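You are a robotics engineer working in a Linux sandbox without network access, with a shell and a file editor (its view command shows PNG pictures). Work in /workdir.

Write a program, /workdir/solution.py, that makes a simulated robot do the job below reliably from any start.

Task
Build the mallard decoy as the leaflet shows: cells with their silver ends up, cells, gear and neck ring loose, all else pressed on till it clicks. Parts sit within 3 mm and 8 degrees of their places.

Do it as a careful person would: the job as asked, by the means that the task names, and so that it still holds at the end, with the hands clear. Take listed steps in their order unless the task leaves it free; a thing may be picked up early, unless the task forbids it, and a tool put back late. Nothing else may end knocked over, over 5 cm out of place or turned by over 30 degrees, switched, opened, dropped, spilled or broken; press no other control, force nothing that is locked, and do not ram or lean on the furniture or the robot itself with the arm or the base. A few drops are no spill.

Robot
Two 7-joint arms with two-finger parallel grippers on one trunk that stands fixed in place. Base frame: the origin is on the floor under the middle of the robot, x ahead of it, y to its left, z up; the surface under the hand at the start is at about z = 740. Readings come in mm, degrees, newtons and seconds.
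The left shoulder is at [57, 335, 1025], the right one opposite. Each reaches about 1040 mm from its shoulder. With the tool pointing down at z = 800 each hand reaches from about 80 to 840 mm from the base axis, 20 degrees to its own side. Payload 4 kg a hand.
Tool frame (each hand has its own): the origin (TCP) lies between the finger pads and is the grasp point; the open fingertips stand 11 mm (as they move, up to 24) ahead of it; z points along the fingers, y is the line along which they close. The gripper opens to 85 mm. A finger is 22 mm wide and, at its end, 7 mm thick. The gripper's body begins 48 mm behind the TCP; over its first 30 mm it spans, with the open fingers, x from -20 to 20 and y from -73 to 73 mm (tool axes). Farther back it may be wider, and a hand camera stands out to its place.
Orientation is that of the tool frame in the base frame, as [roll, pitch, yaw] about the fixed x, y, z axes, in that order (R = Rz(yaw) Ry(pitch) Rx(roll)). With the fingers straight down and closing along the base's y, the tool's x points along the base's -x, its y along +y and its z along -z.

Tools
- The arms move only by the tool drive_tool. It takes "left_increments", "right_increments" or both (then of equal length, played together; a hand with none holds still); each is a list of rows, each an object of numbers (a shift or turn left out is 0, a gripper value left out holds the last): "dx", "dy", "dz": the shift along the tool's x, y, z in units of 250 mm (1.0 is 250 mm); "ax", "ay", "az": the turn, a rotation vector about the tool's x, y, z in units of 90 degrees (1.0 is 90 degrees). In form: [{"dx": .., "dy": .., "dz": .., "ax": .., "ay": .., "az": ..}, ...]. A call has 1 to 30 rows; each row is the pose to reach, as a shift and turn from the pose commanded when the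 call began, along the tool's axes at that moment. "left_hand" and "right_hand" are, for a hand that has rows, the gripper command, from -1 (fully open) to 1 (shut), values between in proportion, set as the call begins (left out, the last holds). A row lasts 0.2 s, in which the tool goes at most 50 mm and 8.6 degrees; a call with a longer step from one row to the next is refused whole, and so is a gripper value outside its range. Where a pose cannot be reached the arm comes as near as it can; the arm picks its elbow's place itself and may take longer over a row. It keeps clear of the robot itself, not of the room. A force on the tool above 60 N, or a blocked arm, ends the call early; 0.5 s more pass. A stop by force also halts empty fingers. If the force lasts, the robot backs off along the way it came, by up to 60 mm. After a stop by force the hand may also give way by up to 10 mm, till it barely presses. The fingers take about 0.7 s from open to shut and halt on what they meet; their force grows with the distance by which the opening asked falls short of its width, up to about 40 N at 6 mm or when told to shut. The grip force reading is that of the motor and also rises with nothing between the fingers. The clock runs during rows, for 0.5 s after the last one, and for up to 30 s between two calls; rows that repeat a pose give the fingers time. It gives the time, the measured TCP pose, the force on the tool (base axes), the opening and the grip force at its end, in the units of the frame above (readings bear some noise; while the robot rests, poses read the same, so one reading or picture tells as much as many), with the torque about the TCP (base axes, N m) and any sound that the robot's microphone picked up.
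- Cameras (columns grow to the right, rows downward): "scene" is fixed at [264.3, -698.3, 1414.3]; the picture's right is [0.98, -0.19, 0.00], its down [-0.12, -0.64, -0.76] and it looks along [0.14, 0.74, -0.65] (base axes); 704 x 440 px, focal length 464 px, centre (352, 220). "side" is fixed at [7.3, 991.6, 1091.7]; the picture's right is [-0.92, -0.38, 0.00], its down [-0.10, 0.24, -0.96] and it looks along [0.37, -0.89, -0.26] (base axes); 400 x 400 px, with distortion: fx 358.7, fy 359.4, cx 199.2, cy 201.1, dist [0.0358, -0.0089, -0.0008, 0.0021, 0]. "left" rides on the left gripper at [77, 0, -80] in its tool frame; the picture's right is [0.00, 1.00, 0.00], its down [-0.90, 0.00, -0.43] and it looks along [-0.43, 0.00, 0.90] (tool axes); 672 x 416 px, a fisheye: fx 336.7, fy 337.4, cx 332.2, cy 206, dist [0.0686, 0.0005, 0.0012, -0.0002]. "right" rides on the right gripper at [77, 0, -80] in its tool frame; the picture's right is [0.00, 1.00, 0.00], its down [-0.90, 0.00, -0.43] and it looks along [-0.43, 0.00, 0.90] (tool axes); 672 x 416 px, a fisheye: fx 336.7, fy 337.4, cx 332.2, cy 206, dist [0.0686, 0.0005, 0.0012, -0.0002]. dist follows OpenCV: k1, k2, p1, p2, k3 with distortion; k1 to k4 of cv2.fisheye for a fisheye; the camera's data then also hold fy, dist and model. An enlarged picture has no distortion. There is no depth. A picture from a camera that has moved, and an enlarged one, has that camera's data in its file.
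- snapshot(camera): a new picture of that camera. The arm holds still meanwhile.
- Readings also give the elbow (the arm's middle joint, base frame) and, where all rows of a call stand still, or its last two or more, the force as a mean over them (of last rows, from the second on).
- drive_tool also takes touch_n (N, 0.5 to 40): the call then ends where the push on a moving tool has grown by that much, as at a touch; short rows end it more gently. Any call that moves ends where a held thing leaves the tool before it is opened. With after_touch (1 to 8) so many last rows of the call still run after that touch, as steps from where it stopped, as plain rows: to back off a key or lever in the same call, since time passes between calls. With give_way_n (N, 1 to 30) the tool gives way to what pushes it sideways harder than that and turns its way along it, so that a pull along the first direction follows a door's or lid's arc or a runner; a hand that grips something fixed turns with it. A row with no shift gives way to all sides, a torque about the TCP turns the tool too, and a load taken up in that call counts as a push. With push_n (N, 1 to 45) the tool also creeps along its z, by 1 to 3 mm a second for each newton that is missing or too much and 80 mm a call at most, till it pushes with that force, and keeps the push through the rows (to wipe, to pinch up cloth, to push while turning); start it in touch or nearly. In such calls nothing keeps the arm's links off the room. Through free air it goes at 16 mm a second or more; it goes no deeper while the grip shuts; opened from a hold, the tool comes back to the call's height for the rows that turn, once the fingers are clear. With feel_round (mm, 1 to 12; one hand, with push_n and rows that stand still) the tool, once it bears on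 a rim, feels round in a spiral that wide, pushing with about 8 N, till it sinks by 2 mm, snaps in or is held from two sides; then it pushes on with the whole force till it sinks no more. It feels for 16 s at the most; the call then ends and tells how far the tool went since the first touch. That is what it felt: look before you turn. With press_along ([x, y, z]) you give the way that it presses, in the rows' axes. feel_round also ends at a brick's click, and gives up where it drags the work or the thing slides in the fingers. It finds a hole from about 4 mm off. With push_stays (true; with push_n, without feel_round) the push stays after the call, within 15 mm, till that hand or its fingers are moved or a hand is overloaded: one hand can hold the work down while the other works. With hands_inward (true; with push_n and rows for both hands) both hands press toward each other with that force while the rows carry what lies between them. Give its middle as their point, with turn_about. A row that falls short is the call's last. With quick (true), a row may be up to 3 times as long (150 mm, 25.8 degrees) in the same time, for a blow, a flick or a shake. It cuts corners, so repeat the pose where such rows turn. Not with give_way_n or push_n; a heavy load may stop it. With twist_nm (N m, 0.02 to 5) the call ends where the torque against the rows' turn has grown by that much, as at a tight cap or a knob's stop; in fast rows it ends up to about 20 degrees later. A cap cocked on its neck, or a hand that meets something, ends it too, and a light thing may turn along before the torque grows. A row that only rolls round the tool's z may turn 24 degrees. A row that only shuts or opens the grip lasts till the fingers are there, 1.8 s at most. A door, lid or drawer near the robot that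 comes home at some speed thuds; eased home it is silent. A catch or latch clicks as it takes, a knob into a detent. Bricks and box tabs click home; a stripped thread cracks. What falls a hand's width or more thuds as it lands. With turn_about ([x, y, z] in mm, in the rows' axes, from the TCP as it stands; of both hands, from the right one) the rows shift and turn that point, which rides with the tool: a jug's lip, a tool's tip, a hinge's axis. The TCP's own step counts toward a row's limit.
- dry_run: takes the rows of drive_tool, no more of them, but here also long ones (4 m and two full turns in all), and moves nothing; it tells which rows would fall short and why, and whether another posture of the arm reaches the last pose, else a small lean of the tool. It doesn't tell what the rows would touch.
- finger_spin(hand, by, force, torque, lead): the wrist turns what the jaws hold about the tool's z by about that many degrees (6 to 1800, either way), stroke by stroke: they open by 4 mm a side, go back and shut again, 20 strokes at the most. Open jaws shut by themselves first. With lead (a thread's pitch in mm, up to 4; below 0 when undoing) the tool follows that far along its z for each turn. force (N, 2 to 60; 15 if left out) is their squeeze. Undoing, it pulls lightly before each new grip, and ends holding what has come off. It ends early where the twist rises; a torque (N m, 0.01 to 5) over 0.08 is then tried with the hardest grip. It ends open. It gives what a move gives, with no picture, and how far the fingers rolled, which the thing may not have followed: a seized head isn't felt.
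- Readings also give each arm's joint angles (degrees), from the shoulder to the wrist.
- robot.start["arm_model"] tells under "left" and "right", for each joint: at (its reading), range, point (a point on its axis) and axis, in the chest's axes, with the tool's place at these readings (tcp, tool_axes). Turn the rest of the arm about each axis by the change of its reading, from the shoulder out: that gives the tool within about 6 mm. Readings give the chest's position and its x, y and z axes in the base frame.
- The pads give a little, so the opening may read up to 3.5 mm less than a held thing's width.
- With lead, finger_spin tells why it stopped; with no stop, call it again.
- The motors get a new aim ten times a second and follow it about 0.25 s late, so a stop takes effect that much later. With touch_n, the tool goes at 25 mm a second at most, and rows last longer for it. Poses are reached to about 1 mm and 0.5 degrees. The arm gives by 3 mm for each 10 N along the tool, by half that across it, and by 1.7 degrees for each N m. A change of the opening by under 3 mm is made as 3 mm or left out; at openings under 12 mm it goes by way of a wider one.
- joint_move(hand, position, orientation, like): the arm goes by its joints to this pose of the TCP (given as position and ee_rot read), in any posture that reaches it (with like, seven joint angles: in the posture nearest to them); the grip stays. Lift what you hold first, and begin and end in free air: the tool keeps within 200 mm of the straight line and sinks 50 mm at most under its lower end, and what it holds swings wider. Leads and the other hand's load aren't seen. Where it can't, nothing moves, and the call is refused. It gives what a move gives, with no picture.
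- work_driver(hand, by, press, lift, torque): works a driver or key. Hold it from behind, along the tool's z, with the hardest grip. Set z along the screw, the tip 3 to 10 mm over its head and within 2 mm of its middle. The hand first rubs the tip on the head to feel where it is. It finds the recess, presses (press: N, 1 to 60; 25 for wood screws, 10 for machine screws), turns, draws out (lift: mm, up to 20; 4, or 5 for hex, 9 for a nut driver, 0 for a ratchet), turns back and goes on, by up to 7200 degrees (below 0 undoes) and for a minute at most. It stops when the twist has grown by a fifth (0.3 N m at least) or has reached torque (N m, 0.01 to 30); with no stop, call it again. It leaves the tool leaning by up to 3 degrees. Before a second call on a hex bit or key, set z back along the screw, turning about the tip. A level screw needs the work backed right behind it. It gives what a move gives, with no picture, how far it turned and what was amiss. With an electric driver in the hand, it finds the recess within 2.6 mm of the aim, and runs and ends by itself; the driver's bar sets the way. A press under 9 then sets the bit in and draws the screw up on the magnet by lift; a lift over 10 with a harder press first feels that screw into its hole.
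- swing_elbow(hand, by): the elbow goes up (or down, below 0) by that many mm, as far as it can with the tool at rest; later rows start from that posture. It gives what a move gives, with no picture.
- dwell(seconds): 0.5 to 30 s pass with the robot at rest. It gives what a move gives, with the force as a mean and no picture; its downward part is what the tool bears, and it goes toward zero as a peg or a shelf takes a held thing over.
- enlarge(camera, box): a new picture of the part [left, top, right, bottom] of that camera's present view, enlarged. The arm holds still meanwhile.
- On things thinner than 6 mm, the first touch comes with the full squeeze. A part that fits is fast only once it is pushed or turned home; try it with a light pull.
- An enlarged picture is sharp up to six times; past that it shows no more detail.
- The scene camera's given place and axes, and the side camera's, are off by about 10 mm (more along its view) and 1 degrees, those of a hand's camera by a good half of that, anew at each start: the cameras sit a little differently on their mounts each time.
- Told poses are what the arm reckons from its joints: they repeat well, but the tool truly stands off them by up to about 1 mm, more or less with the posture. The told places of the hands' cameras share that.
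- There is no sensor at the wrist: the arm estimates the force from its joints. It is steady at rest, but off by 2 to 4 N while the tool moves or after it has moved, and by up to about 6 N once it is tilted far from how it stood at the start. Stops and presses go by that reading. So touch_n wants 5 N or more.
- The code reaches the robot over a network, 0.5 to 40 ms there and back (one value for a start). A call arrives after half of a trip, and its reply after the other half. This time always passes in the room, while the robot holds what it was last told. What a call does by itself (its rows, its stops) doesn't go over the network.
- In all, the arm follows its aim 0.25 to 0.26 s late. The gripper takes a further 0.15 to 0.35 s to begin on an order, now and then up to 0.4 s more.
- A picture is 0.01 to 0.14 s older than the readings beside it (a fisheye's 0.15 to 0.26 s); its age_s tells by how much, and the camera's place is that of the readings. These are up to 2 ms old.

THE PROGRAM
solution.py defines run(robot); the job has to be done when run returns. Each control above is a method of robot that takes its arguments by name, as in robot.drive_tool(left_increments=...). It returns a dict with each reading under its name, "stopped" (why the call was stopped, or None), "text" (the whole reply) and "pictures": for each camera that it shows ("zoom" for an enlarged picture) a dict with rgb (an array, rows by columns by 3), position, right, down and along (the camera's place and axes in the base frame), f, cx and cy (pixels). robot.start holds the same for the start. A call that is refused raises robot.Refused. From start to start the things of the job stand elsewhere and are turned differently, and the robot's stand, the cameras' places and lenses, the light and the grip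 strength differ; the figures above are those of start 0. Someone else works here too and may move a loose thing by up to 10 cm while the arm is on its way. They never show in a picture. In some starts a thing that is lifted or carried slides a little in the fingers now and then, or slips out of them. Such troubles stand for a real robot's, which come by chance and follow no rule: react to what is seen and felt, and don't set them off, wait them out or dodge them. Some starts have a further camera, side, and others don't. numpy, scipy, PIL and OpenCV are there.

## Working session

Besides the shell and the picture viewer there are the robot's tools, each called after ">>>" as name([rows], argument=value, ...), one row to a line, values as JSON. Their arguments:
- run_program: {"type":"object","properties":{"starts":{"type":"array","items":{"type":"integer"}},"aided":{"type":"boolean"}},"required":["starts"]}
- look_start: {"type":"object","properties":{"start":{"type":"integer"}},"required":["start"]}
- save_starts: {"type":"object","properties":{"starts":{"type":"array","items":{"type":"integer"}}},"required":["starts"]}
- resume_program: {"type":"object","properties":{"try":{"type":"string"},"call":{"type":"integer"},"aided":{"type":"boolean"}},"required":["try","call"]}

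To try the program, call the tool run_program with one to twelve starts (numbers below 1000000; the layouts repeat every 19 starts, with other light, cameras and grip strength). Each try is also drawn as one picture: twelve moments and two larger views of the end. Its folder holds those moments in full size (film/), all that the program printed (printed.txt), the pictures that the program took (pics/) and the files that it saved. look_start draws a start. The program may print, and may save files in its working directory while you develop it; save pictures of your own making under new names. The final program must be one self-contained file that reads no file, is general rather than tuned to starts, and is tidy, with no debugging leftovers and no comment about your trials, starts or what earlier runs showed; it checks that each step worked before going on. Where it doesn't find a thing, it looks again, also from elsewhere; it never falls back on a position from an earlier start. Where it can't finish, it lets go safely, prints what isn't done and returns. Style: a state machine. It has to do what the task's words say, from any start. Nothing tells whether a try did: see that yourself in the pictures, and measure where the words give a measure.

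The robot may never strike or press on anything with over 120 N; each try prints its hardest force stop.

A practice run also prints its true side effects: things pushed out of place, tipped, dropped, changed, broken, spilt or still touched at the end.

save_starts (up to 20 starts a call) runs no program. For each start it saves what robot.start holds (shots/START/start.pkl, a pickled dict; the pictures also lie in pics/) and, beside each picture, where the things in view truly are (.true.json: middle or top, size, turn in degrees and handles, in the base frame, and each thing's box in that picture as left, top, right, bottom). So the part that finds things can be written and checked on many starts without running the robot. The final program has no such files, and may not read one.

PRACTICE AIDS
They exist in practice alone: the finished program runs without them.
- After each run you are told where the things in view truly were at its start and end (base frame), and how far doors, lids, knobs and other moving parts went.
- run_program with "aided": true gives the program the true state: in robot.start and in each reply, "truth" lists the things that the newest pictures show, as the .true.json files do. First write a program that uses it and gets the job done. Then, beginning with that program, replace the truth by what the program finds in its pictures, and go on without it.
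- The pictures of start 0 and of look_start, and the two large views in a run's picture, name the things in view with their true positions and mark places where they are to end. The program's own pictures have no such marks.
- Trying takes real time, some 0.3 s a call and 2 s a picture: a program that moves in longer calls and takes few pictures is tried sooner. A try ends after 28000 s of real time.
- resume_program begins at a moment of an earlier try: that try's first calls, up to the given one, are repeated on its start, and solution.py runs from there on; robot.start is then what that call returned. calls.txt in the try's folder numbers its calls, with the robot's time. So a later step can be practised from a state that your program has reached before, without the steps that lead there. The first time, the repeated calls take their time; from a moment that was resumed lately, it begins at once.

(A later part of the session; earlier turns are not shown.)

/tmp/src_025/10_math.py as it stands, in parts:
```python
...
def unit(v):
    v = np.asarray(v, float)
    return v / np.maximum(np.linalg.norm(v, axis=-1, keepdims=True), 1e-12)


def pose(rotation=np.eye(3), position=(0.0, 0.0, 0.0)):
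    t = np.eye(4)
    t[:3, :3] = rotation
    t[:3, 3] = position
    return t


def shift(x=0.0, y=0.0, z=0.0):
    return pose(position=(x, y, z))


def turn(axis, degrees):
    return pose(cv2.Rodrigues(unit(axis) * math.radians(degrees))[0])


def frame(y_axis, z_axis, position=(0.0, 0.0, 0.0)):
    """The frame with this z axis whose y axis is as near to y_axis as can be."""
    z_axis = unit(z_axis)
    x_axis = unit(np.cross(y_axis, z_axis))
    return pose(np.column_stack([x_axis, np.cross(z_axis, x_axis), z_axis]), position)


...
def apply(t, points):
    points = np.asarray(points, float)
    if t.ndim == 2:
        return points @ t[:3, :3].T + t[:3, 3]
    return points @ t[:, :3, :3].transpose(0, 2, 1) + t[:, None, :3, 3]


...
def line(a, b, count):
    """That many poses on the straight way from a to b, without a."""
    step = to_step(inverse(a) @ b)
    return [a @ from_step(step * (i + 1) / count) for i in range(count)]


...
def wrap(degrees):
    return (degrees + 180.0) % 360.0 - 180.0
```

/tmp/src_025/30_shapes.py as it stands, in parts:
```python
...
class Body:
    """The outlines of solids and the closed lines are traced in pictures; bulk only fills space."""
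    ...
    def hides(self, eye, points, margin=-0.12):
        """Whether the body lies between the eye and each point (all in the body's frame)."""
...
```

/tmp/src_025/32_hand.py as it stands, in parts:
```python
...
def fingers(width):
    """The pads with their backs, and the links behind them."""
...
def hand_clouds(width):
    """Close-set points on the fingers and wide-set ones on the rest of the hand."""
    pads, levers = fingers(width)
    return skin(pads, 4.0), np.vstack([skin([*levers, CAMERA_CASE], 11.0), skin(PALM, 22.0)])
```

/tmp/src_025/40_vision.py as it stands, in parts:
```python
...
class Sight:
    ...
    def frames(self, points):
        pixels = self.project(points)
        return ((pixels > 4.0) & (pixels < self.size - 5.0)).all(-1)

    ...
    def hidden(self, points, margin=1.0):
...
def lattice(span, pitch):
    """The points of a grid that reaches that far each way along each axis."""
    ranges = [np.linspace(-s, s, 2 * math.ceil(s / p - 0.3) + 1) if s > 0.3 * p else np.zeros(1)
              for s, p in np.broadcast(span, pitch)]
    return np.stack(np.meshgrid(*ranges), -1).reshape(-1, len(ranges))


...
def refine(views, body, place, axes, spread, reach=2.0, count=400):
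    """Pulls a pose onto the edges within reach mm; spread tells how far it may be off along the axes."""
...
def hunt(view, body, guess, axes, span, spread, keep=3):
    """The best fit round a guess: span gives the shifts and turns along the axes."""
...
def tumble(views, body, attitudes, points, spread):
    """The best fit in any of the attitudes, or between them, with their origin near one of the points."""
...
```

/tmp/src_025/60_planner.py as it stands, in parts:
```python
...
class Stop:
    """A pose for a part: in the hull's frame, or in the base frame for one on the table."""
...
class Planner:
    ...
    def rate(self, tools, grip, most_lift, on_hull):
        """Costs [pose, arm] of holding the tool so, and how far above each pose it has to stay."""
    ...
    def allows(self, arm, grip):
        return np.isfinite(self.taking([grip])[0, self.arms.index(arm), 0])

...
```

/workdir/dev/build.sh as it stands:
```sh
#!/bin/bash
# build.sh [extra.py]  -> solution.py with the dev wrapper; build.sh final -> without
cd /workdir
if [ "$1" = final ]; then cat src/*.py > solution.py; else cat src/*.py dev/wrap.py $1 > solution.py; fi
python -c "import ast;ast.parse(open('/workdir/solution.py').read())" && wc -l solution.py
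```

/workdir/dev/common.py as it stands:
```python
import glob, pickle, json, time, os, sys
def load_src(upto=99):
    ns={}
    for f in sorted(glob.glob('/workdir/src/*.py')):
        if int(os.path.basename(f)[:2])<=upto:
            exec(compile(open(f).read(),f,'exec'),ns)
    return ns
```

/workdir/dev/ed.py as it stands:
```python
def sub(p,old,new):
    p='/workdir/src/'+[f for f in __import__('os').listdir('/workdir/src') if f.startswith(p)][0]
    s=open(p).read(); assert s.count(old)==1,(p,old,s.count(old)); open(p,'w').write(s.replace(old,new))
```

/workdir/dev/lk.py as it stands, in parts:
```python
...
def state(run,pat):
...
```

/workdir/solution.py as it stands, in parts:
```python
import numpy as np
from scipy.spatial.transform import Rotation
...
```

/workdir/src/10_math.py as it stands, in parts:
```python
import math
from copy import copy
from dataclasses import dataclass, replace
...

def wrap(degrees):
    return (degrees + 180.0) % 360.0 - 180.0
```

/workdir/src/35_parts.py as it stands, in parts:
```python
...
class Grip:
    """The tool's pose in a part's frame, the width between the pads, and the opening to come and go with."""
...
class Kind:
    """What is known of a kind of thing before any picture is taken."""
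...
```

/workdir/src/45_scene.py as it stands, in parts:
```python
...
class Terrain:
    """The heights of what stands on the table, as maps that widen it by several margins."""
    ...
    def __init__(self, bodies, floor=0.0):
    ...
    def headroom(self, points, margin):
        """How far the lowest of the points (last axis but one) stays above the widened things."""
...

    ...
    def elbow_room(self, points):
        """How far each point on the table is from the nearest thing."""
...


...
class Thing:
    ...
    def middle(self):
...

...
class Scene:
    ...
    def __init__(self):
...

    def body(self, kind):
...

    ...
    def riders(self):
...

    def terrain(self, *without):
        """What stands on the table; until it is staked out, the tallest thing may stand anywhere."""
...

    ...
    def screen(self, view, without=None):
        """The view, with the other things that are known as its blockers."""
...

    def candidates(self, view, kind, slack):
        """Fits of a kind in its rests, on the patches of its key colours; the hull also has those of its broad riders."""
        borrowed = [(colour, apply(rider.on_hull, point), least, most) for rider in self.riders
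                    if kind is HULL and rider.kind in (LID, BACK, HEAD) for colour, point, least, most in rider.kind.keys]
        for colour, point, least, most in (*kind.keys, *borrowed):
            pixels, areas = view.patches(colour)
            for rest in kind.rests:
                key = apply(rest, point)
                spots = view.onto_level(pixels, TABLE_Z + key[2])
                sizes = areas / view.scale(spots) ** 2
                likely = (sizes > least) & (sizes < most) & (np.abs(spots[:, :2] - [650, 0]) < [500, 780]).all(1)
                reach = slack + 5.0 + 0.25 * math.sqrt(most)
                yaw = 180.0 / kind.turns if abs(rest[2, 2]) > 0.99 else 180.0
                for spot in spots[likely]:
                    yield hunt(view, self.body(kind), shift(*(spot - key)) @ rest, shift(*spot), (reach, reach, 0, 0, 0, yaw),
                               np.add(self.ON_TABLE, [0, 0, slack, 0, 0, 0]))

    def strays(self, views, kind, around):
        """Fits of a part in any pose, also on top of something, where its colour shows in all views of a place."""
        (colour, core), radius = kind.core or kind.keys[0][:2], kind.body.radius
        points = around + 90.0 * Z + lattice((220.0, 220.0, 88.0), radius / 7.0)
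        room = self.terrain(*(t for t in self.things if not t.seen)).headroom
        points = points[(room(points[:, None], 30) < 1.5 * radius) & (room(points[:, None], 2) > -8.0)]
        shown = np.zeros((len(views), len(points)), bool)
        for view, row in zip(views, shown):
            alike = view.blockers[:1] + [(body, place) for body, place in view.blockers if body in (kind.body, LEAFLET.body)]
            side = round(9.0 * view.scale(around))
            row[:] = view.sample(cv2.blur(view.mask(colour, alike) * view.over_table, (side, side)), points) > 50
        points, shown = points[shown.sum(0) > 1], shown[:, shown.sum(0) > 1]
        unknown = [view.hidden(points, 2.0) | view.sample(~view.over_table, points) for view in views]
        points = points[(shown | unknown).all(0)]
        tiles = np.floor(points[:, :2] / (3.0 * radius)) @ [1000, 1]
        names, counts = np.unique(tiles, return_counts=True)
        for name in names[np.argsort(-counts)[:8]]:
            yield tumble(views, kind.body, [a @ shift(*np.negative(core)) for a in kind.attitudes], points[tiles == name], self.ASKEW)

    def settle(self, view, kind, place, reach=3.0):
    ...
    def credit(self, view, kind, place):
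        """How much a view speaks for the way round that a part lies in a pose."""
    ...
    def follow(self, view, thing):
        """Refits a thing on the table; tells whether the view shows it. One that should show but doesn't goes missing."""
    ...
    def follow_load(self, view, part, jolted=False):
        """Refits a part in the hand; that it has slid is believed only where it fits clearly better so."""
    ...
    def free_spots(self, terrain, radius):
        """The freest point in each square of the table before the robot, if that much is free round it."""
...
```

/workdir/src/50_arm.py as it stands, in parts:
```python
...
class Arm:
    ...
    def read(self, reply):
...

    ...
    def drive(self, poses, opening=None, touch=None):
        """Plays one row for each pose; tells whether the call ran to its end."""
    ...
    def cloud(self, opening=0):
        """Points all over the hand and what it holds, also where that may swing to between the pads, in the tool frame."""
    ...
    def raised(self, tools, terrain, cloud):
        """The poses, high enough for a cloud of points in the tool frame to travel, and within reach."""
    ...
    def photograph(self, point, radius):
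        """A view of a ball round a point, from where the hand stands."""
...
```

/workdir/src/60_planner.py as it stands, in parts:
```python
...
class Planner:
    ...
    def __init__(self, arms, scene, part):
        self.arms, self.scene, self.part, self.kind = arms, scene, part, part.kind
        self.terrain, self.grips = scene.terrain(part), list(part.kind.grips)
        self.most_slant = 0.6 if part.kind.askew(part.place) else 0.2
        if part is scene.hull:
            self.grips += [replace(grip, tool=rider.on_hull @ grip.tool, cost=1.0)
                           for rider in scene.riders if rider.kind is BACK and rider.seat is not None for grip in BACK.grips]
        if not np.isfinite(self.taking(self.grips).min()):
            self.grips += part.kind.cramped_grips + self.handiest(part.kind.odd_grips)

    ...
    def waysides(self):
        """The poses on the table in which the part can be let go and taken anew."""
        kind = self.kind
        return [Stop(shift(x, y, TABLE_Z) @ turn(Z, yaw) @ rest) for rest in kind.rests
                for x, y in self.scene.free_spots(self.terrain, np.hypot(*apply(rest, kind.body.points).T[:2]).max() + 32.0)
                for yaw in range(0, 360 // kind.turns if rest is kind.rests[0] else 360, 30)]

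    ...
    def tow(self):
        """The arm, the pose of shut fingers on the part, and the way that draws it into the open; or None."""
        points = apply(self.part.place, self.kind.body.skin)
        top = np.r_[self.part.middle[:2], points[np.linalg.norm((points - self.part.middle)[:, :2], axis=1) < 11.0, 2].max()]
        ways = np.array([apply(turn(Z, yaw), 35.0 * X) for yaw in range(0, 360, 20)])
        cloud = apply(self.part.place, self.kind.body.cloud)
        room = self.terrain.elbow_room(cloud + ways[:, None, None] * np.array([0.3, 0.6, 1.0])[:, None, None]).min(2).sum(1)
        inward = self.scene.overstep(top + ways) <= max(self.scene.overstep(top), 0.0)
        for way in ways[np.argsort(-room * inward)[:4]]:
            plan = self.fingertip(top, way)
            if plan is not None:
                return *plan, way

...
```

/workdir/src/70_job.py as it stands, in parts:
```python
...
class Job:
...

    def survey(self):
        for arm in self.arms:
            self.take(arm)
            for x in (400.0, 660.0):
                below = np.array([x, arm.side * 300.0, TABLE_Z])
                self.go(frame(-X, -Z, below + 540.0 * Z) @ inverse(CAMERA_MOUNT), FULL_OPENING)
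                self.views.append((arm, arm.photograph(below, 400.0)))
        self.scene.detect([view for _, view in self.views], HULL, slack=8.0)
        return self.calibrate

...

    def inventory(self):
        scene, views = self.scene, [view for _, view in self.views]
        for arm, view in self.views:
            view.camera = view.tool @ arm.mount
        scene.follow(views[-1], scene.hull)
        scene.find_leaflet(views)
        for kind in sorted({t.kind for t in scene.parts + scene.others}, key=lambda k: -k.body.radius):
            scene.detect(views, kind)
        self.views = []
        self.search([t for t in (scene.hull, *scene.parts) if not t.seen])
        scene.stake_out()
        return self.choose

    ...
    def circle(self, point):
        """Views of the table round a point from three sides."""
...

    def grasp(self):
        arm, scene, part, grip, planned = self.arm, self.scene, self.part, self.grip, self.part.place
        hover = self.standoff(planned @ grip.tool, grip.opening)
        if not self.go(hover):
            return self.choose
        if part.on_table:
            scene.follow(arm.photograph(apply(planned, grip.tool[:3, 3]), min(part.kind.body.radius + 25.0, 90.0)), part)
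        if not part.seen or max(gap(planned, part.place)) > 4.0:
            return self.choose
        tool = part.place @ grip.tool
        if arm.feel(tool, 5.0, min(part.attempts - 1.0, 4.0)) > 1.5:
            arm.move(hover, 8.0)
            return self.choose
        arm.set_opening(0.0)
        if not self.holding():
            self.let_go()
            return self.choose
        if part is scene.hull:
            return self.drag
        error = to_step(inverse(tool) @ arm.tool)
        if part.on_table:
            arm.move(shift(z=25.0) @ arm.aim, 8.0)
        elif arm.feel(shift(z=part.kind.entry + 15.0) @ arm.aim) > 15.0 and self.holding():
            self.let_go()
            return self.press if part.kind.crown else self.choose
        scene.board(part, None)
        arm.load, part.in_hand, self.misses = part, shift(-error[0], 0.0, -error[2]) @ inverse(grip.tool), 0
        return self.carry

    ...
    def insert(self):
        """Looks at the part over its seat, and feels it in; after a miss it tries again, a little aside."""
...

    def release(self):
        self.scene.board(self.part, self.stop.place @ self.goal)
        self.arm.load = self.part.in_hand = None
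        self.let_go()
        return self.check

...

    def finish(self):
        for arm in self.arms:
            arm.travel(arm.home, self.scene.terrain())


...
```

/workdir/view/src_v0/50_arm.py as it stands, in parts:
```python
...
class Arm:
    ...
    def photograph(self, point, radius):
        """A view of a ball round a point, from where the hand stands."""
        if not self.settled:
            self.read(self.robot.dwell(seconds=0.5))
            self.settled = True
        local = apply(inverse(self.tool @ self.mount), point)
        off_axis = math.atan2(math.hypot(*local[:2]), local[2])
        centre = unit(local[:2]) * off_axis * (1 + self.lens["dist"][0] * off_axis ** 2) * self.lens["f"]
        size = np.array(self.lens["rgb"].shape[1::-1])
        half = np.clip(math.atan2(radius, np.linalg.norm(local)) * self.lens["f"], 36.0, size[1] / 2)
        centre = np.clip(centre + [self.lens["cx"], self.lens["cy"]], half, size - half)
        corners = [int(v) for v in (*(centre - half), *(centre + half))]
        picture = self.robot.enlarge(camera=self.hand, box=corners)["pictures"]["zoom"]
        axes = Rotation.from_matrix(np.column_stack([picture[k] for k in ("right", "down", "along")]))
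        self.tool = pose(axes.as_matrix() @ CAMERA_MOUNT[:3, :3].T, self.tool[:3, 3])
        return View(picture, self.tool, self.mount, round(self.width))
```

```bash
cd /workdir; cat dev/x1.py; cat > /tmp/e4.py <<'E'
import sys; sys.path.insert(0,'/workdir/dev')
from ed import sub
sub('50','''            push = self.force - idle
            step = np.r_[0.25 * push[:2], -np.clip(self.GIVE * (force + 1.0 - push[2]), 1.0, 4.0)]
            if not self.drive([shift(*step) @ self.aim] * 2):
                break
''','''            push, given = self.force - idle, self.tool[2, 3] - self.aim[2, 3]
            depth = np.clip(self.GIVE * (force + 1.0 - push[2]), 1.0, 4.0)
            if given > self.MOST_GIVE:
                depth = given * np.clip(force / max(push[2], 1.0) - 1.0, 0.03, 0.6)
            goal = shift(*(0.25 * push[:2]), -depth) @ self.aim
            if not self.drive(line(self.aim, goal, math.ceil(depth / 4.0)) + [goal]):
                break
''')
sub('50','''    GIVE = 0.65  # mm for each newton of push
''','''    GIVE = 0.65       # mm for each newton of push
    MOST_GIVE = 32.5  # a call that ends much farther from its aim counts as blocked, so the rest of a push is one call
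''')
sub('70','''angle < 10.0 and self.presses < 2''','''angle < 6.5 and self.presses < 2''')
E
python /tmp/e4.py; cat > /tmp/x.py <<'E'
RESUME=('/workdir/runs/025_start91',466)
def HOOK(job, state):
    if state.__name__ == 'choose': return job.finish
E
dev/build.sh /tmp/x.py
```

```text
RESUME=('/workdir/runs/017_start5',332)
def PATCH(job, robot):
    job.arms[0].other, job.arms[1].other = job.arms[::-1]
    for a in job.arms: a.halted(robot.start)
    for p in job.scene.parts: p.attempts = min(p.attempts, 1)
def HOOK(job, state):
    if state.__name__ == 'press' and getattr(job,'_n',None) is job.part: 
        job.part.seat=job.stop.place; log('HOOK: taken as fitted'); return job.choose
    if state.__name__ == 'press': job._n=job.part
    if job.part is not None and job.part.attempts > 6 and job.part.seat is None and state.__name__ == 'choose': return job.give_up
2161 solution.py
```

>>> resume_program(try="runs/025_start91", call=466, aided=true)

```text
start 91: the program ran to its end; ended at 761 s after 24 calls; force stops 0; side effects: none; picture: runs/027_start91/film.png
truly, at the start (base frame, mm): decoy hull middle [592.0, -11.0, 802.0], turned -13.0 degrees; orange cell middle [484.0, 418.0, 765.0], turned -131.0 degrees; orange cell middle [400.0, 219.0, 765.0], turned 2.0 degrees; orange cell middle [361.0, 66.0, 765.0], turned -117.0 degrees; orange cell middle [376.0, 539.0, 765.0], turned 101.0 degrees; red drive gear middle [517.0, 151.0, 744.0], turned 66.0 degrees; white neck ring middle [429.0, -400.0, 744.0], turned -64.0 degrees; yellow cell lid middle [447.0, 507.0, 746.0], turned 63.0 degrees; wing motor middle [555.0, 306.0, 753.0], turned 146.0 degrees; blue receiver middle [469.0, 259.0, 748.0], turned 163.0 degrees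; decoy back middle [665.0, 414.0, 776.0], turned -177.0 degrees; green drake head middle [381.0, -323.0, 757.0], turned -172.0 degrees; decoy tail middle [564.0, -365.0, 755.0], turned -71.0 degrees; left decoy wing middle [506.0, -209.0, 750.0], turned 95.0 degrees; right decoy wing middle [681.0, -274.0, 750.0], turned -37.0 degrees; drilled block middle [385.0, 340.0, 751.0], turned -90.0 degrees
truly, at the end (base frame, mm): decoy hull middle [592.0, -11.0, 802.0], turned -13.0 degrees; orange cell middle [549.0, 16.0, 826.0], turned -39.0 degrees; orange cell middle [574.0, 10.0, 826.0], turned -94.0 degrees; orange cell middle [542.0, -15.0, 826.0], turned 153.0 degrees; orange cell middle [568.0, -22.0, 826.0], turned -61.0 degrees; red drive gear middle [606.0, -14.0, 844.0], turned 106.0 degrees; white neck ring middle [697.0, -35.0, 846.0], turned -139.0 degrees; yellow cell lid middle [558.0, -3.0, 849.0], turned -13.0 degrees; wing motor middle [606.0, -14.0, 826.0], turned -102.0 degrees; blue receiver middle [638.0, -21.0, 821.0], turned -13.0 degrees; decoy back middle [583.0, -8.0, 862.0], turned 167.0 degrees; green drake head middle [716.0, -40.0, 882.0], turned -15.0 degrees; decoy tail middle [452.0, 22.0, 840.0], turned -13.0 degrees; left decoy wing middle [506.0, -209.0, 750.0], turned 95.0 degrees; right decoy wing middle [681.0, -274.0, 750.0], turned -37.0 degrees; drilled block middle [385.0, 340.0, 751.0], turned -90.0 degrees
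done 12 attempts [1, 1, 1, 1, 1, 2, 2, 1, 1, 1, 1, 3, 0, 0] clock 761 real 642 cpu 2
```

```bash
cd /workdir; cut -c1-170 runs/027_start91/log.txt | head -26; awk 'length>120{print FILENAME":"FNR": "length}' src/*.py | wc -l; awk 'length>130{print FILENAME":"FNR": "length}' src/*.py | wc -l; cat src/20_kin.py
```

```text
resumed 0466_112_press.pkl
PRESS head call 466 clock 729 real 593 cpu 0 
   467 d r n18  [697.3 -38.7 967.1] F [-0.8  1.6  1.1] w 0.0  
   468 d r n3 T [697.6 -38.  955. ] F [-0.7  0.7  1.2] w 0.0  
   469 d r n7 T [697.8 -38.4 942.9] F [-0.9  0.6  2.7] w 0.0 stopped in row 7 (right hand): the force on the tool changed by as much as was asked; the  
   470 d r n2  [697.9 -38.5 942.7] F [-0.1  0.9  6.2] w 0.0  
   471 d r n2  [698.6 -38.1 942.7] F [-1.4  0.6 10.3] w 0.0  
   472 d r n2  [698.9 -37.9 942.6] F [-0.4  0.7 14.2] w 0.0  
   473 d r n2  [699.9 -37.2 942.3] F [-0.6  0.5 18.2] w 0.0  
   474 d r n2  [700.3 -36.9 942.2] F [-1.5  0.3 21.2] w 0.0  
   475 d r n2  [700.4 -36.9 942.1] F [-2.5 -0.3 25.5] w 0.0  
   476 d r n2  [700.5 -36.9 942.2] F [-2.3 -1.2 29.6] w 0.0  
   477 d r n2  [701.  -37.1 942. ] F [-1.6 -0.8 32.7] w 0.0  
   478 d r n2  [702.4 -37.4 941.4] F [-1.7 -0.6 37.1] w 0.0  
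   479 d r n5  [705.  -39.5 937.2] F [-6.6  0.   5.9] w 0.0 stopped in row 5 (right hand): the arm was blocked; the commanded pose is now the measured ['heard: snap', 'st
   480 d r n1  [697.5 -37.  939.1] F [-5.9  0.8  7.2] w 0.0  ['stops so far: 1']
     pressed None 
   481 d r n2  [699.9 -39.8 959. ] F [-0.9  1.9 -0.5] w 0.0  ['stops so far: 1']
CHECK head call 481 clock 749 real 631 cpu 1 
   482 d r n4  [ 608.1   47.  1005.5] F [1.  0.3 0.1] w 0.0  ['stops so far: 1']
   483 d r n3  [ 608.4   46.7 1005. ] F [1.1 0.3 0.1] w 0.0  ['stops so far: 1']
   484 j r n0  [ 608.5   46.4 1040.2] F [-1.  -0.5 -1.4] w 0.0  ['stops so far: 1']
   485 j r n0  [ 606.3   47.5 1044.7] F [-1.1  0.1  1.2] w 0.0  ['stops so far: 1']
   486 d r n3  [ 606.5   48.  1010.2] F [-0.6  0.2  1.1] w 0.0  ['stops so far: 1']
   488 look r128 [715.74 -39.25 887.86]
     follow hull True [-0.41  0.74 -0.09 -0.   -0.01  0.12] 0.83/0.40/489
41
5
# ----------------------------------------------------------------------------
# Kinematics of one arm (shoulder - elbow - wrist), for many postures at once
# ----------------------------------------------------------------------------


def rotations(axis, radians):
    k = np.cross(np.eye(3), axis)
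    radians = np.asarray(radians)[..., None, None]
    return np.eye(3) + np.sin(radians) * k + (1.0 - np.cos(radians)) * (k @ k)


class Kinematics:
    SWIVELS = (0, -22, 22, -45, 45)
    MARGIN = np.array([10.0, 10.0, 10.0, 6.0, 10.0, 7.0, 8.0])

    def __init__(self, model, chest):
        self.limits = np.array(model["range"], float)
        self.axes = unit(model["axis"])
        self.points = apply(chest, model["point"])
        self.axes = self.axes @ chest[:3, :3].T
        self.tool = chest @ pose(np.array(model["tool_axes"]).T, model["tcp"])
        tools, points, axes = self.forward(-np.array([model["at"]], float))
        u, _, vt = np.linalg.svd(tools[0, :3, :3])
        self.tool, self.points, self.axes = pose(u @ vt, tools[0, :3, 3]), points[0], axes[0]
        self.signs = np.sign([a[2 - i % 2] for i, a in enumerate(self.axes)])
        self.shoulder = np.r_[self.points[0, :2], self.points[1, 2]]
        self.upper = self.points[3, 2] - self.points[1, 2]
        self.lower = self.points[5, 2] - self.points[3, 2]
        self.hand_length = self.tool[2, 3] - self.points[5, 2]
        self.reach = self.upper + self.lower - 14.0

    def forward(self, q):
        """Tool poses, joint points and joint axes for rows of joint angles."""
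        rot = np.tile(np.eye(3), (len(q), 1, 1))
        pos = np.zeros((len(q), 3))
        points, axes = [], []
        for i, (point, axis) in enumerate(zip(self.points, self.axes)):
            points.append(rot @ point + pos)
            axes.append(rot @ axis)
            rot = rot @ rotations(axis, np.radians(q[:, i]))
            pos = points[-1] - rot @ point
        tools = np.tile(np.eye(4), (len(q), 1, 1))
        tools[:, :3, :3] = rot @ self.tool[:3, :3]
        tools[:, :3, 3] = rot @ self.tool[:3, 3] + pos
        return tools, np.stack(points, 1), np.stack(axes, 1)

    def solve(self, targets):
        """Postures [target, swivel, joint] with the elbow up, and their costs (inf: none)."""
        targets = np.asarray(targets).reshape(-1, 4, 4)
        count = len(self.SWIVELS)
        goals = np.repeat(targets, count, 0)
        swivel = np.radians(np.tile(self.SWIVELS, len(targets)))[:, None]
        wrist = goals[:, :3, 3] - self.hand_length * goals[:, :3, 2]
        span = wrist - self.shoulder
        reach = np.linalg.norm(span, axis=1, keepdims=True)
        line = span / reach
        lift = np.arccos(np.clip((self.upper ** 2 + reach ** 2 - self.lower ** 2)
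                                 / (2 * self.upper * reach), -1.0, 0.999))
        side = unit(np.cross(Z, line))
        up = np.cross(line, side)
        upper = line * np.cos(lift) + np.sin(lift) * (up * np.cos(swivel) + side * np.sin(swivel))
        lower = unit(span - self.upper * upper)
        lean = np.where((upper[:, :2] * line[:, :2]).sum(1) < 0, -1.0, 1.0)
        a1 = np.arctan2(lean * upper[:, 1], lean * upper[:, 0])
        a2 = lean * np.arccos(np.clip(upper[:, 2], -1.0, 1.0))
        rot = rotations(Z, a1) @ rotations(Y, a2)
        local = np.einsum("nji,nj->ni", rot, lower)
        a3, a4 = np.arctan2(local[:, 1], local[:, 0]), np.arccos(np.clip(local[:, 2], -1.0, 1.0))
        rot = rot @ rotations(Z, a3) @ rotations(Y, a4)
        hand = rot.transpose(0, 2, 1) @ goals[:, :3, :3] @ self.tool[:3, :3].T
        bend = np.where(hand[:, 0, 2] < -0.5 * np.abs(hand[:, 1, 2]), -1.0, 1.0)
        a5 = np.arctan2(bend * hand[:, 1, 2], bend * hand[:, 0, 2])
        a6 = bend * np.arccos(np.clip(hand[:, 2, 2], -1.0, 1.0))
        a7 = np.arctan2(bend * hand[:, 2, 1], -bend * hand[:, 2, 0])
        q = np.degrees(np.stack([a1, a2, a3, a4, a5, a6, a7], 1)) * self.signs
        slack = (np.minimum(q - self.limits[:, 0], self.limits[:, 1] - q) - self.MARGIN).min(1)
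        cost = (np.degrees(swivel[:, 0]) / 35.0) ** 2 + (q[:, 2] / 110.0) ** 2
        cost += np.maximum(0.0, 15.0 - slack) / 10.0 + np.maximum(0.0, 25.0 - np.abs(q[:, 5])) / 8.0
        cost += np.maximum(0.0, reach[:, 0] - self.reach + 30.0) / 30.0
        elbow = self.shoulder + self.upper * upper
        at_trunk = (np.hypot(wrist[:, 0], wrist[:, 1]) < 200.0) | (np.hypot(elbow[:, 0], elbow[:, 1]) < 190.0)
        cost[(reach[:, 0] > self.reach) | (slack < 0.0) | at_trunk | (wrist[:, 0] < 100.0)] = np.inf
        return q.reshape(-1, count, 7), cost.reshape(-1, count)

    def within_reach(self, tools):
        """The poses, drawn in toward the shoulder where the arm is too short for them."""
        span = tools[..., :3, 3] - self.hand_length * tools[..., :3, 2] - self.shoulder
        room = np.sqrt(np.maximum((self.reach - 2.0) ** 2 - span[..., 2:] ** 2, 0.0))
        excess = np.maximum(np.linalg.norm(span[..., :2], axis=-1, keepdims=True) - room, 0.0)
        tools = tools.copy()
        tools[..., :2, 3] -= excess * unit(span[..., :2])
        return tools
```

```bash
cd /workdir; awk 'length>120{print FILENAME":"FNR": "$0}' src/*.py | sed 's/^src\///' ; python - <<'E'
import ast,re,glob
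s=''.join(open(f).read() for f in sorted(glob.glob('src/*.py'))); t=ast.parse(s)
names=set()
for n in ast.walk(t):
    if isinstance(n,(ast.FunctionDef,ast.ClassDef)): names.add(n.name)
    elif isinstance(n,ast.Name): names.add(n.id)
    elif isinstance(n,ast.Attribute) and isinstance(n.ctx,ast.Store): names.add(n.attr)
    elif isinstance(n,ast.alias): names.add((n.asname or n.name))
    elif isinstance(n,ast.arg): names.add(n.arg)
print([n for n in names if len(re.findall(r'\b'+n+r'\b',s))<2])
E
```

```text
35_parts.py:78:             corner = shift(*centre) @ frame(way * across, -Z) @ shift(-far, 0, -low - PAD_WIDTH * math.sin(math.radians(tilt)))
35_parts.py:87:     return [replace(grip, cost=grip.cost + np.clip(26.0 - slant, 0.0, 12.0) / 7.0) for grip, slant in zip(grips, slants)]
35_parts.py:144:         spins = {tilt: max(1, round(len(angles) * math.sin(math.radians(tilt)) / self.turns)) for tilt in angles[angles <= 180]}
35_parts.py:200: LEAFLET = Kind("leaflet", Body([], bulk=[np.vstack([box((0, 193), (-210, 210), (0,)), box((152,), (-210, 210), (265,))])]))
35_parts.py:217:     "motor", Body([rod(13, 0, 37.8, top=0.25, bottom=1.5), rod(3, 37.8, 50, top=1)], [circle(13, 1.5), circle(13, 37.5)]),
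35_parts.py:238:     grips=pinches(Y, 12, from_above(55), spare=14), seats=[shift(-8, 0, DECK)], entry=7, crown=(0, 0, 72.8), clicks=True)
40_vision.py:74:         super().__init__(tool, mount, opening, picture["f"], (picture["cx"] - 0.5, picture["cy"] - 0.5), self.rgb.shape[1::-1])
40_vision.py:292:     places += [place @ shift(*body.centre) @ turn(axis, 180) @ shift(*-body.centre) for place in places for axis in (X, Y)]
40_vision.py:300:     weights = [np.linalg.cholesky(np.linalg.inv(np.linalg.inv(f.information + 1e-6 * np.eye(6)) + loose)).T for f in fits]
45_scene.py:100:         return Terrain([(t.kind.body, t.place) for t in self.things if t.place is not None and t.in_hand is None and t not in without],
45_scene.py:124:         """Fits of a kind in its rests, on the patches of its key colours; the hull also has those of its broad riders."""
45_scene.py:126:                     if kind is HULL and rider.kind in (LID, BACK, HEAD) for colour, point, least, most in rider.kind.keys]
45_scene.py:137:                     yield hunt(view, self.body(kind), shift(*(spot - key)) @ rest, shift(*spot), (reach, reach, 0, 0, 0, yaw),
45_scene.py:148:             alike = view.blockers[:1] + [(body, place) for body, place in view.blockers if body in (kind.body, LEAFLET.body)]
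45_scene.py:157:             yield tumble(views, kind.body, [a @ shift(*np.negative(core)) for a in kind.attitudes], points[tiles == name], self.ASKEW)
45_scene.py:165:         """Finds the missing things of a kind where the views together speak most for them; around a point, in any pose."""
45_scene.py:197:         points = points[view.frames(points) & ~view.hidden(points) & ~kind.body.hides(eye, marks + 1.2 * unit(eye - marks))]
45_scene.py:206:         thing.conviction += self.credit(view, kind, thing.place) - self.credit(view, kind, thing.place @ kind.end_for_end)
45_scene.py:213:         """Refits a thing on the table; tells whether the view shows it. One that should show but doesn't goes missing."""
45_scene.py:232:         fit = refine([self.screen(view, self.hull)], self.laden_hull, self.hull.place, shift(*point), self.CLOSE_UP, 2.5, 1500)
45_scene.py:260:         fit = hunt(view, part.kind.body, guess, guess, (0, 0, half + 3.0, 0, 0, 8.0 * (part.kind.turns < ROUND)), self.IN_SEAT)
45_scene.py:278:             grid = best + np.stack(np.meshgrid(*(np.linspace(-s, s, n) for s, n in zip(span, (21, 21, 7)))), -1).reshape(-1, 3)
50_arm.py:96:         """Pushes straight down till something snaps in, or the force or the height of the floor is reached; then lets up."""
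50_arm.py:111:         """Points all over the hand and what it holds, also where that may swing to between the pads, in the tool frame."""
50_arm.py:113:         return np.vstack([*hand_clouds(round(max(self.width, opening))), *(apply(p, self.load.kind.body.cloud) for p in places)])
50_arm.py:126:         lack = np.maximum(self.HEADROOM - terrain.headroom(points, 30), TABLE_Z + self.CRUISING_HEIGHT - points[..., 2].min(-1))
50_arm.py:201:         picture = self.robot.enlarge(camera=self.hand, box=[int(v) for v in (*(centre - half), *(centre + half))])["pictures"]["zoom"]
60_planner.py:28:                            for rider in scene.riders if rider.kind is BACK and rider.seat is not None for grip in BACK.grips]
60_planner.py:52:                 for x, y in self.scene.free_spots(self.terrain, np.hypot(*apply(rest, kind.body.points).T[:2]).max() + 32.0)
60_planner.py:82:         rated = [self.rate((places @ grip.tool).reshape(-1, 4, 4), grip, np.where(on_hull, kind.early, kind.drop), on_hull)
60_planner.py:85:         return costs.reshape(len(stops), kind.turns, *costs.shape[1:]), lifts.reshape(len(stops), kind.turns, len(grips))
60_planner.py:128:         """The stop for the part in an arm's hand, the symmetry to arrive in and the lift; at worst, where it came from."""
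60_planner.py:147:         costs = sum(self.rate(shift(*(share * way)) @ tools, Grip(None, 0, 0), np.full(len(tools), 1.5), np.ones(len(tools), bool))[0]
60_planner.py:156:         top = np.r_[self.part.middle[:2], points[np.linalg.norm((points - self.part.middle)[:, :2], axis=1) < 11.0, 2].max()]
60_planner.py:159:         room = self.terrain.elbow_room(cloud + ways[:, None, None] * np.array([0.3, 0.6, 1.0])[:, None, None]).min(2).sum(1)
60_planner.py:172:         shifts = sorted(shifts, key=lambda s: np.linalg.norm(start[:2, 3] + s[:2] - self.WORKPLACE) + 0.3 * np.linalg.norm(s))
70_job.py:55:         tools = np.array([shift(*point) @ upright @ turn(Z, yaw) @ shift(-x, -y, -130.0) for yaw, x, y in self.LOOKOUTS] + [tool])
70_job.py:60:         merits = np.minimum(shares, 0.7) if thing.on_table else np.minimum(shares, 0.4) + np.minimum(slants, 24.0) / 40.0
70_job.py:208:         if part.seen and max(gap(planned, part.place)) < 15.0 and Planner(self.arms, self.scene, part).allows(self.arm, grip):
70_job.py:218:             scene.follow(arm.photograph(apply(planned, grip.tool[:3, 3]), min(part.kind.body.radius + 25.0, 90.0)), part)
70_job.py:293:         scene.follow_load(arm.photograph(apply(arm.tool @ part.in_hand, part.kind.body.centre), part.kind.body.radius + 30.0), part)
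['iter', 'super', 'dict', 'wrap', 'staticmethod']
```

```bash
cd /workdir; cp -r src /tmp/src_pre_tidy; cat > /tmp/e5.py <<'E'
import sys; sys.path.insert(0,'/workdir/dev')
from ed import sub
sub('10','''import math
from copy''','''"""Builds the mallard decoy in the order of its leaflet.

Each hand's camera is calibrated on the hull. All things are then found, and followed, by fitting their shapes to
the edges in the pictures. A state machine (Job) takes one part after the other: it looks, grips, looks again,
regrips by way of the table where it must, feels the part into its seat, presses till it clicks, and checks.
"""

import math
from copy''')
sub('10','''def wrap(degrees):
    return (degrees + 180.0) % 360.0 - 180.0


''','')
sub('35','''            corner = shift(*centre) @ frame(way * across, -Z) @ shift(-far, 0, -low - PAD_WIDTH * math.sin(math.radians(tilt)))
''','''            high = low + PAD_WIDTH * math.sin(math.radians(tilt))
            corner = shift(*centre) @ frame(way * across, -Z) @ shift(-far, 0, -high)
''')
sub('35','''    return [replace(grip, cost=grip.cost + np.clip(26.0 - slant, 0.0, 12.0) / 7.0) for grip, slant in zip(grips, slants)]
''','''    return [replace(grip, cost=grip.cost + np.clip(26.0 - slant, 0.0, 12.0) / 7.0)
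            for grip, slant in zip(grips, slants)]
''')
sub('35','''        spins = {tilt: max(1, round(len(angles) * math.sin(math.radians(tilt)) / self.turns)) for tilt in angles[angles <= 180]}
''','''        spins = {tilt: max(1, round(len(angles) * math.sin(math.radians(tilt)) / self.turns))
                 for tilt in angles[angles <= 180]}
''')
sub('35','''LEAFLET = Kind("leaflet", Body(''','''LEAFLET = Kind(
    "leaflet", Body(''')
sub('35','''    "motor", Body([rod(13, 0, 37.8, top=0.25, bottom=1.5), rod(3, 37.8, 50, top=1)], [circle(13, 1.5), circle(13, 37.5)]),
''','''    "motor", Body([rod(13, 0, 37.8, top=0.25, bottom=1.5), rod(3, 37.8, 50, top=1)],
                  [circle(13, 1.5), circle(13, 37.5)]),
''')
sub('35','''spare=14), seats=[shift(-8''','''spare=14),
    seats=[shift(-8''')
sub('40','''        super().__init__(tool, mount, opening, picture["f"], (picture["cx"] - 0.5, picture["cy"] - 0.5), self.rgb.shape[1::-1])
''','''        middle = picture["cx"] - 0.5, picture["cy"] - 0.5
        super().__init__(tool, mount, opening, picture["f"], middle, self.rgb.shape[1::-1])
''')
sub('40','''    places += [place @ shift(*body.centre) @ turn(axis, 180) @ shift(*-body.centre) for place in places for axis in (X, Y)]
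''','''    flips = [shift(*body.centre) @ turn(axis, 180) @ shift(*-body.centre) for axis in (X, Y)]
    places += [place @ flip for place in places for flip in flips]
''')
sub('40','''    weights = [np.linalg.cholesky(np.linalg.inv(np.linalg.inv(f.information + 1e-6 * np.eye(6)) + loose)).T for f in fits]
''','''    scatters = [np.linalg.inv(f.information + 1e-6 * np.eye(6)) + loose for f in fits]
    weights = [np.linalg.cholesky(np.linalg.inv(scatter)).T for scatter in scatters]
''')
sub('45','''        return Terrain([(t.kind.body, t.place) for t in self.things if t.place is not None and t.in_hand is None and t not in without],
''','''        standing = [t for t in self.things if t.place is not None and t.in_hand is None and t not in without]
        return Terrain([(t.kind.body, t.place) for t in standing],
''')
sub('45','''    def candidates(self, view, kind, slack):
        """Fits of a kind in its rests, on the patches of its key colours; the hull also has those of its broad riders."""
        borrowed = [(colour, apply(rider.on_hull, point), least, most) for rider in self.riders
                    if kind is HULL and rider.kind in (LID, BACK, HEAD) for colour, point, least, most in rider.kind.keys]
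        for colour, point, least, most in (*kind.keys, *borrowed):
''','''    def keys(self, kind):
        """The patches that give a kind away; the hull also has those of the parts that cover its own."""
        covers = [rider for rider in self.riders if kind is HULL and rider.kind in (LID, BACK, HEAD)]
        return [*kind.keys, *((colour, apply(rider.on_hull, point), least, most)
                              for rider in covers for colour, point, least, most in rider.kind.keys)]

    def candidates(self, view, kind, slack):
        """Fits of a kind in its rests, on the patches of its key colours."""
        for colour, point, least, most in self.keys(kind):
''')
sub('45','''shift(*spot), (reach, reach, 0, 0, 0, yaw),
                               np.add(''','''shift(*spot),
                               (reach, reach, 0, 0, 0, yaw), np.add(''')
sub('45','''            alike = view.blockers[:1] + [(body, place) for body, place in view.blockers if body in (kind.body, LEAFLET.body)]
''','''            hand, *things = view.blockers
            alike = [hand, *((body, place) for body, place in things if body in (kind.body, LEAFLET.body))]
''')
sub('45','''        for name in names[np.argsort(-counts)[:8]]:
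            yield tumble(views, kind.body, [a @ shift(*np.negative(core)) for a in kind.attitudes], points[tiles == name], self.ASKEW)
''','''        attitudes = [attitude @ shift(*np.negative(core)) for attitude in kind.attitudes]
        for name in names[np.argsort(-counts)[:8]]:
            yield tumble(views, kind.body, attitudes, points[tiles == name], self.ASKEW)
''')
sub('45','''"""Finds the missing things of a kind where the views together speak most for them; around a point, in any pose."""''',
'''"""Finds the missing things of a kind where the views speak most for them; around a point, in any pose."""''')
sub('45','''        points = points[view.frames(points) & ~view.hidden(points) & ~kind.body.hides(eye, marks + 1.2 * unit(eye - marks))]
''','''        facing = ~kind.body.hides(eye, marks + 1.2 * unit(eye - marks))
        points = points[view.frames(points) & ~view.hidden(points) & facing]
''')
sub('45','''        thing.conviction += self.credit(view, kind, thing.place) - self.credit(view, kind, thing.place @ kind.end_for_end)
        if thing.conviction < 0.0:
            thing.conviction, thing.place = -thing.conviction, thing.place @ kind.end_for_end
''','''        turned = thing.place @ kind.end_for_end
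        thing.conviction += self.credit(view, kind, thing.place) - self.credit(view, kind, turned)
        if thing.conviction < 0.0:
            thing.conviction, thing.place = -thing.conviction, turned
''')
sub('45','''"""Refits a thing on the table; tells whether the view shows it. One that should show but doesn't goes missing."""''',
'''"""Refits a thing on the table; tells whether it shows. One that should show but doesn't goes missing."""''')
sub('45','''        fit = refine([self.screen(view, self.hull)], self.laden_hull, self.hull.place, shift(*point), self.CLOSE_UP, 2.5, 1500)
''','''        self.screen(view, self.hull)
        fit = refine([view], self.laden_hull, self.hull.place, shift(*point), self.CLOSE_UP, 2.5, 1500)
''')
sub('45','''        fit = hunt(view, part.kind.body, guess, guess, (0, 0, half + 3.0, 0, 0, 8.0 * (part.kind.turns < ROUND)), self.IN_SEAT)
''','''        yaw = 8.0 if part.kind.turns < ROUND else 0.0
        fit = hunt(view, part.kind.body, guess, guess, (0, 0, half + 3.0, 0, 0, yaw), self.IN_SEAT)
''')
sub('45','''            grid = best + np.stack(np.meshgrid(*(np.linspace(-s, s, n) for s, n in zip(span, (21, 21, 7)))), -1).reshape(-1, 3)
''','''            grid = best + lattice(span, np.divide(span, (10, 10, 3)))
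''')
sub('50','''"""Pushes straight down till something snaps in, or the force or the height of the floor is reached; then lets up."""''',
'''"""Pushes straight down till something snaps in, or till that force or that height; then lets up."""''')
sub('50','''"""Points all over the hand and what it holds, also where that may swing to between the pads, in the tool frame."""''',
'''"""Points in the tool frame all over the hand and its load, and where the load may swing to in the fingers."""''')
sub('50','''        return np.vstack([*hand_clouds(round(max(self.width, opening))), *(apply(p, self.load.kind.body.cloud) for p in places)])
''','''        load = [apply(place, self.load.kind.body.cloud) for place in places]
        return np.vstack([*hand_clouds(round(max(self.width, opening))), *load])
''')
sub('50','''        lack = np.maximum(self.HEADROOM - terrain.headroom(points, 30), TABLE_Z + self.CRUISING_HEIGHT - points[..., 2].min(-1))
''','''        lack = np.maximum(self.HEADROOM - terrain.headroom(points, 30),
                          TABLE_Z + self.CRUISING_HEIGHT - points[..., 2].min(-1))
''')
sub('50','''        picture = self.robot.enlarge(camera=self.hand, box=[int(v) for v in (*(centre - half), *(centre + half))])["pictures"]["zoom"]
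''','''        corners = [int(v) for v in (*(centre - half), *(centre + half))]
        picture = self.robot.enlarge(camera=self.hand, box=corners)["pictures"]["zoom"]
''')
sub('60','''            self.grips += [replace(grip, tool=rider.on_hull @ grip.tool, cost=1.0)
                           for rider in scene.riders if rider.kind is BACK and rider.seat is not None for grip in BACK.grips]
''','''            self.grips += [replace(grip, tool=rider.on_hull @ grip.tool, cost=1.0) for rider in scene.riders
                           if rider.kind is BACK and rider.seat is not None for grip in BACK.grips]
''')
sub('60','''        return [Stop(shift(x, y, TABLE_Z) @ turn(Z, yaw) @ rest) for rest in kind.rests
                for x, y in self.scene.free_spots(self.terrain, np.hypot(*apply(rest, kind.body.points).T[:2]).max() + 32.0)
''','''        radii = [np.hypot(*apply(rest, kind.body.points).T[:2]).max() for rest in kind.rests]
        return [Stop(shift(x, y, TABLE_Z) @ turn(Z, yaw) @ rest) for rest, radius in zip(kind.rests, radii)
                for x, y in self.scene.free_spots(self.terrain, radius + 32.0)
''')
sub('60','''        rated = [self.rate((places @ grip.tool).reshape(-1, 4, 4), grip, np.where(on_hull, kind.early, kind.drop), on_hull)
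                 for grip in grips]
''','''        most_lift, shape = np.where(on_hull, kind.early, kind.drop), (len(stops), kind.turns)
        rated = [self.rate((places @ grip.tool).reshape(-1, 4, 4), grip, most_lift, on_hull) for grip in grips]
''')
sub('60','''costs.reshape(len(stops), kind.turns, *costs.shape[1:]), lifts.reshape(len(stops), kind.turns, len(grips))''',
'''costs.reshape(*shape, *costs.shape[1:]), lifts.reshape(*shape, len(grips))''')
sub('60','''"""The stop for the part in an arm's hand, the symmetry to arrive in and the lift; at worst, where it came from."""''',
'''"""The next stop of the held part, the symmetry to arrive in and the lift; at worst, where it came from."""''')
sub('60','''        costs = sum(self.rate(shift(*(share * way)) @ tools, Grip(None, 0, 0), np.full(len(tools), 1.5), np.ones(len(tools), bool))[0]
                    for share in (0.0, 0.5, 1.0))
''','''        shut, most_lift, on_hull = Grip(None, 0, 0), np.full(len(tools), 1.5), np.ones(len(tools), bool)
        costs = sum(self.rate(shift(*(share * way)) @ tools, shut, most_lift, on_hull)[0] for share in (0.0, 0.5, 1.0))
''')
sub('60','''        points = apply(self.part.place, self.kind.body.skin)
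        top = np.r_[self.part.middle[:2], points[np.linalg.norm((points - self.part.middle)[:, :2], axis=1) < 11.0, 2].max()]
''','''        points, middle = apply(self.part.place, self.kind.body.skin), self.part.middle[:2]
        top = np.r_[middle, points[np.linalg.norm(points[:, :2] - middle, axis=1) < 11.0, 2].max()]
''')
sub('60','''        room = self.terrain.elbow_room(cloud + ways[:, None, None] * np.array([0.3, 0.6, 1.0])[:, None, None]).min(2).sum(1)
''','''        room = sum(self.terrain.elbow_room(cloud + share * ways[:, None]).min(1) for share in (0.3, 0.6, 1.0))
''')
sub('60','''        shifts = sorted(shifts, key=lambda s: np.linalg.norm(start[:2, 3] + s[:2] - self.WORKPLACE) + 0.3 * np.linalg.norm(s))
''','''        inward = self.WORKPLACE - start[:2, 3]
        shifts = sorted(shifts, key=lambda s: np.linalg.norm(s[:2] - inward) + 0.3 * np.linalg.norm(s))
''')
sub('70','''        tools = np.array([shift(*point) @ upright @ turn(Z, yaw) @ shift(-x, -y, -130.0) for yaw, x, y in self.LOOKOUTS] + [tool])
        tools = arm.raised(tools, scene.terrain(), arm.cloud(opening or 0))
''','''        tools = [shift(*point) @ upright @ turn(Z, yaw) @ shift(-x, -y, -130.0) for yaw, x, y in self.LOOKOUTS]
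        tools = arm.raised(np.array([*tools, tool]), scene.terrain(), arm.cloud(opening or 0))
''')
sub('70','''        merits = np.minimum(shares, 0.7) if thing.on_table else np.minimum(shares, 0.4) + np.minimum(slants, 24.0) / 40.0
''','''        if thing.on_table:
            merits = np.minimum(shares, 0.7)
        else:
            merits = np.minimum(shares, 0.4) + np.minimum(slants, 24.0) / 40.0
''')
sub('70','''        if part.seen and max(gap(planned, part.place)) < 15.0 and Planner(self.arms, self.scene, part).allows(self.arm, grip):
            return self.grasp
        return self.choose
''','''        if not part.seen or max(gap(planned, part.place)) >= 15.0:
            return self.choose
        return self.grasp if Planner(self.arms, self.scene, part).allows(self.arm, grip) else self.choose
''')
sub('70','''            scene.follow(arm.photograph(apply(planned, grip.tool[:3, 3]), min(part.kind.body.radius + 25.0, 90.0)), part)
''','''            view = arm.photograph(apply(planned, grip.tool[:3, 3]), min(part.kind.body.radius + 25.0, 90.0))
            scene.follow(view, part)
''')
sub('70','''        scene.follow_load(arm.photograph(apply(arm.tool @ part.in_hand, part.kind.body.centre), part.kind.body.radius + 30.0), part)
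''','''        view = arm.photograph(apply(arm.tool @ part.in_hand, part.kind.body.centre), part.kind.body.radius + 30.0)
        scene.follow_load(view, part)
''')
sub('70','''    def grasp(self):
''','''    def grasp(self):
        """Looks once more from close by, grips the part and lifts it."""
''')
sub('70','''    def release(self):
''','''    def release(self):
        """Lets go of the part in its seat."""
''')
sub('70','''    def survey(self):
''','''    def survey(self):
        """Takes pictures of the whole table, and finds the hull in them."""
''')
sub('70','''    def inventory(self):
''','''    def inventory(self):
        """Finds all things in the pictures so far, and searches for the parts that don't show in them."""
''')
sub('70','''    def finish(self):
''','''    def finish(self):
        """Draws both hands clear."""
''')
E
python /tmp/e5.py; awk 'length>120{print FILENAME":"FNR": "$0}' src/*.py; dev/build.sh; python - <<'E'
import sys; sys.path.insert(0,'/workdir/dev')
from lk import *
for span in ((260,360,14),(24,36,4),(5,7,1)):
    a=np.stack(np.meshgrid(*(np.linspace(-s, s, n) for s, n in zip(span, (21, 21, 7)))), -1).reshape(-1, 3); b=lattice(span,np.divide(span,(10,10,3))); print(a.shape==b.shape and np.allclose(a,b))
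job=state('025_start87','0255_*tow'); p=Planner(job.arms,job.scene,job.part); print(p.tow()[2], len(p.waysides))
E
rm -rf /tmp/src_028; cp -r src /tmp/src_028
```

```text
2196 solution.py
True
True
True
[-32.89 -11.97   0.  ] 378
```

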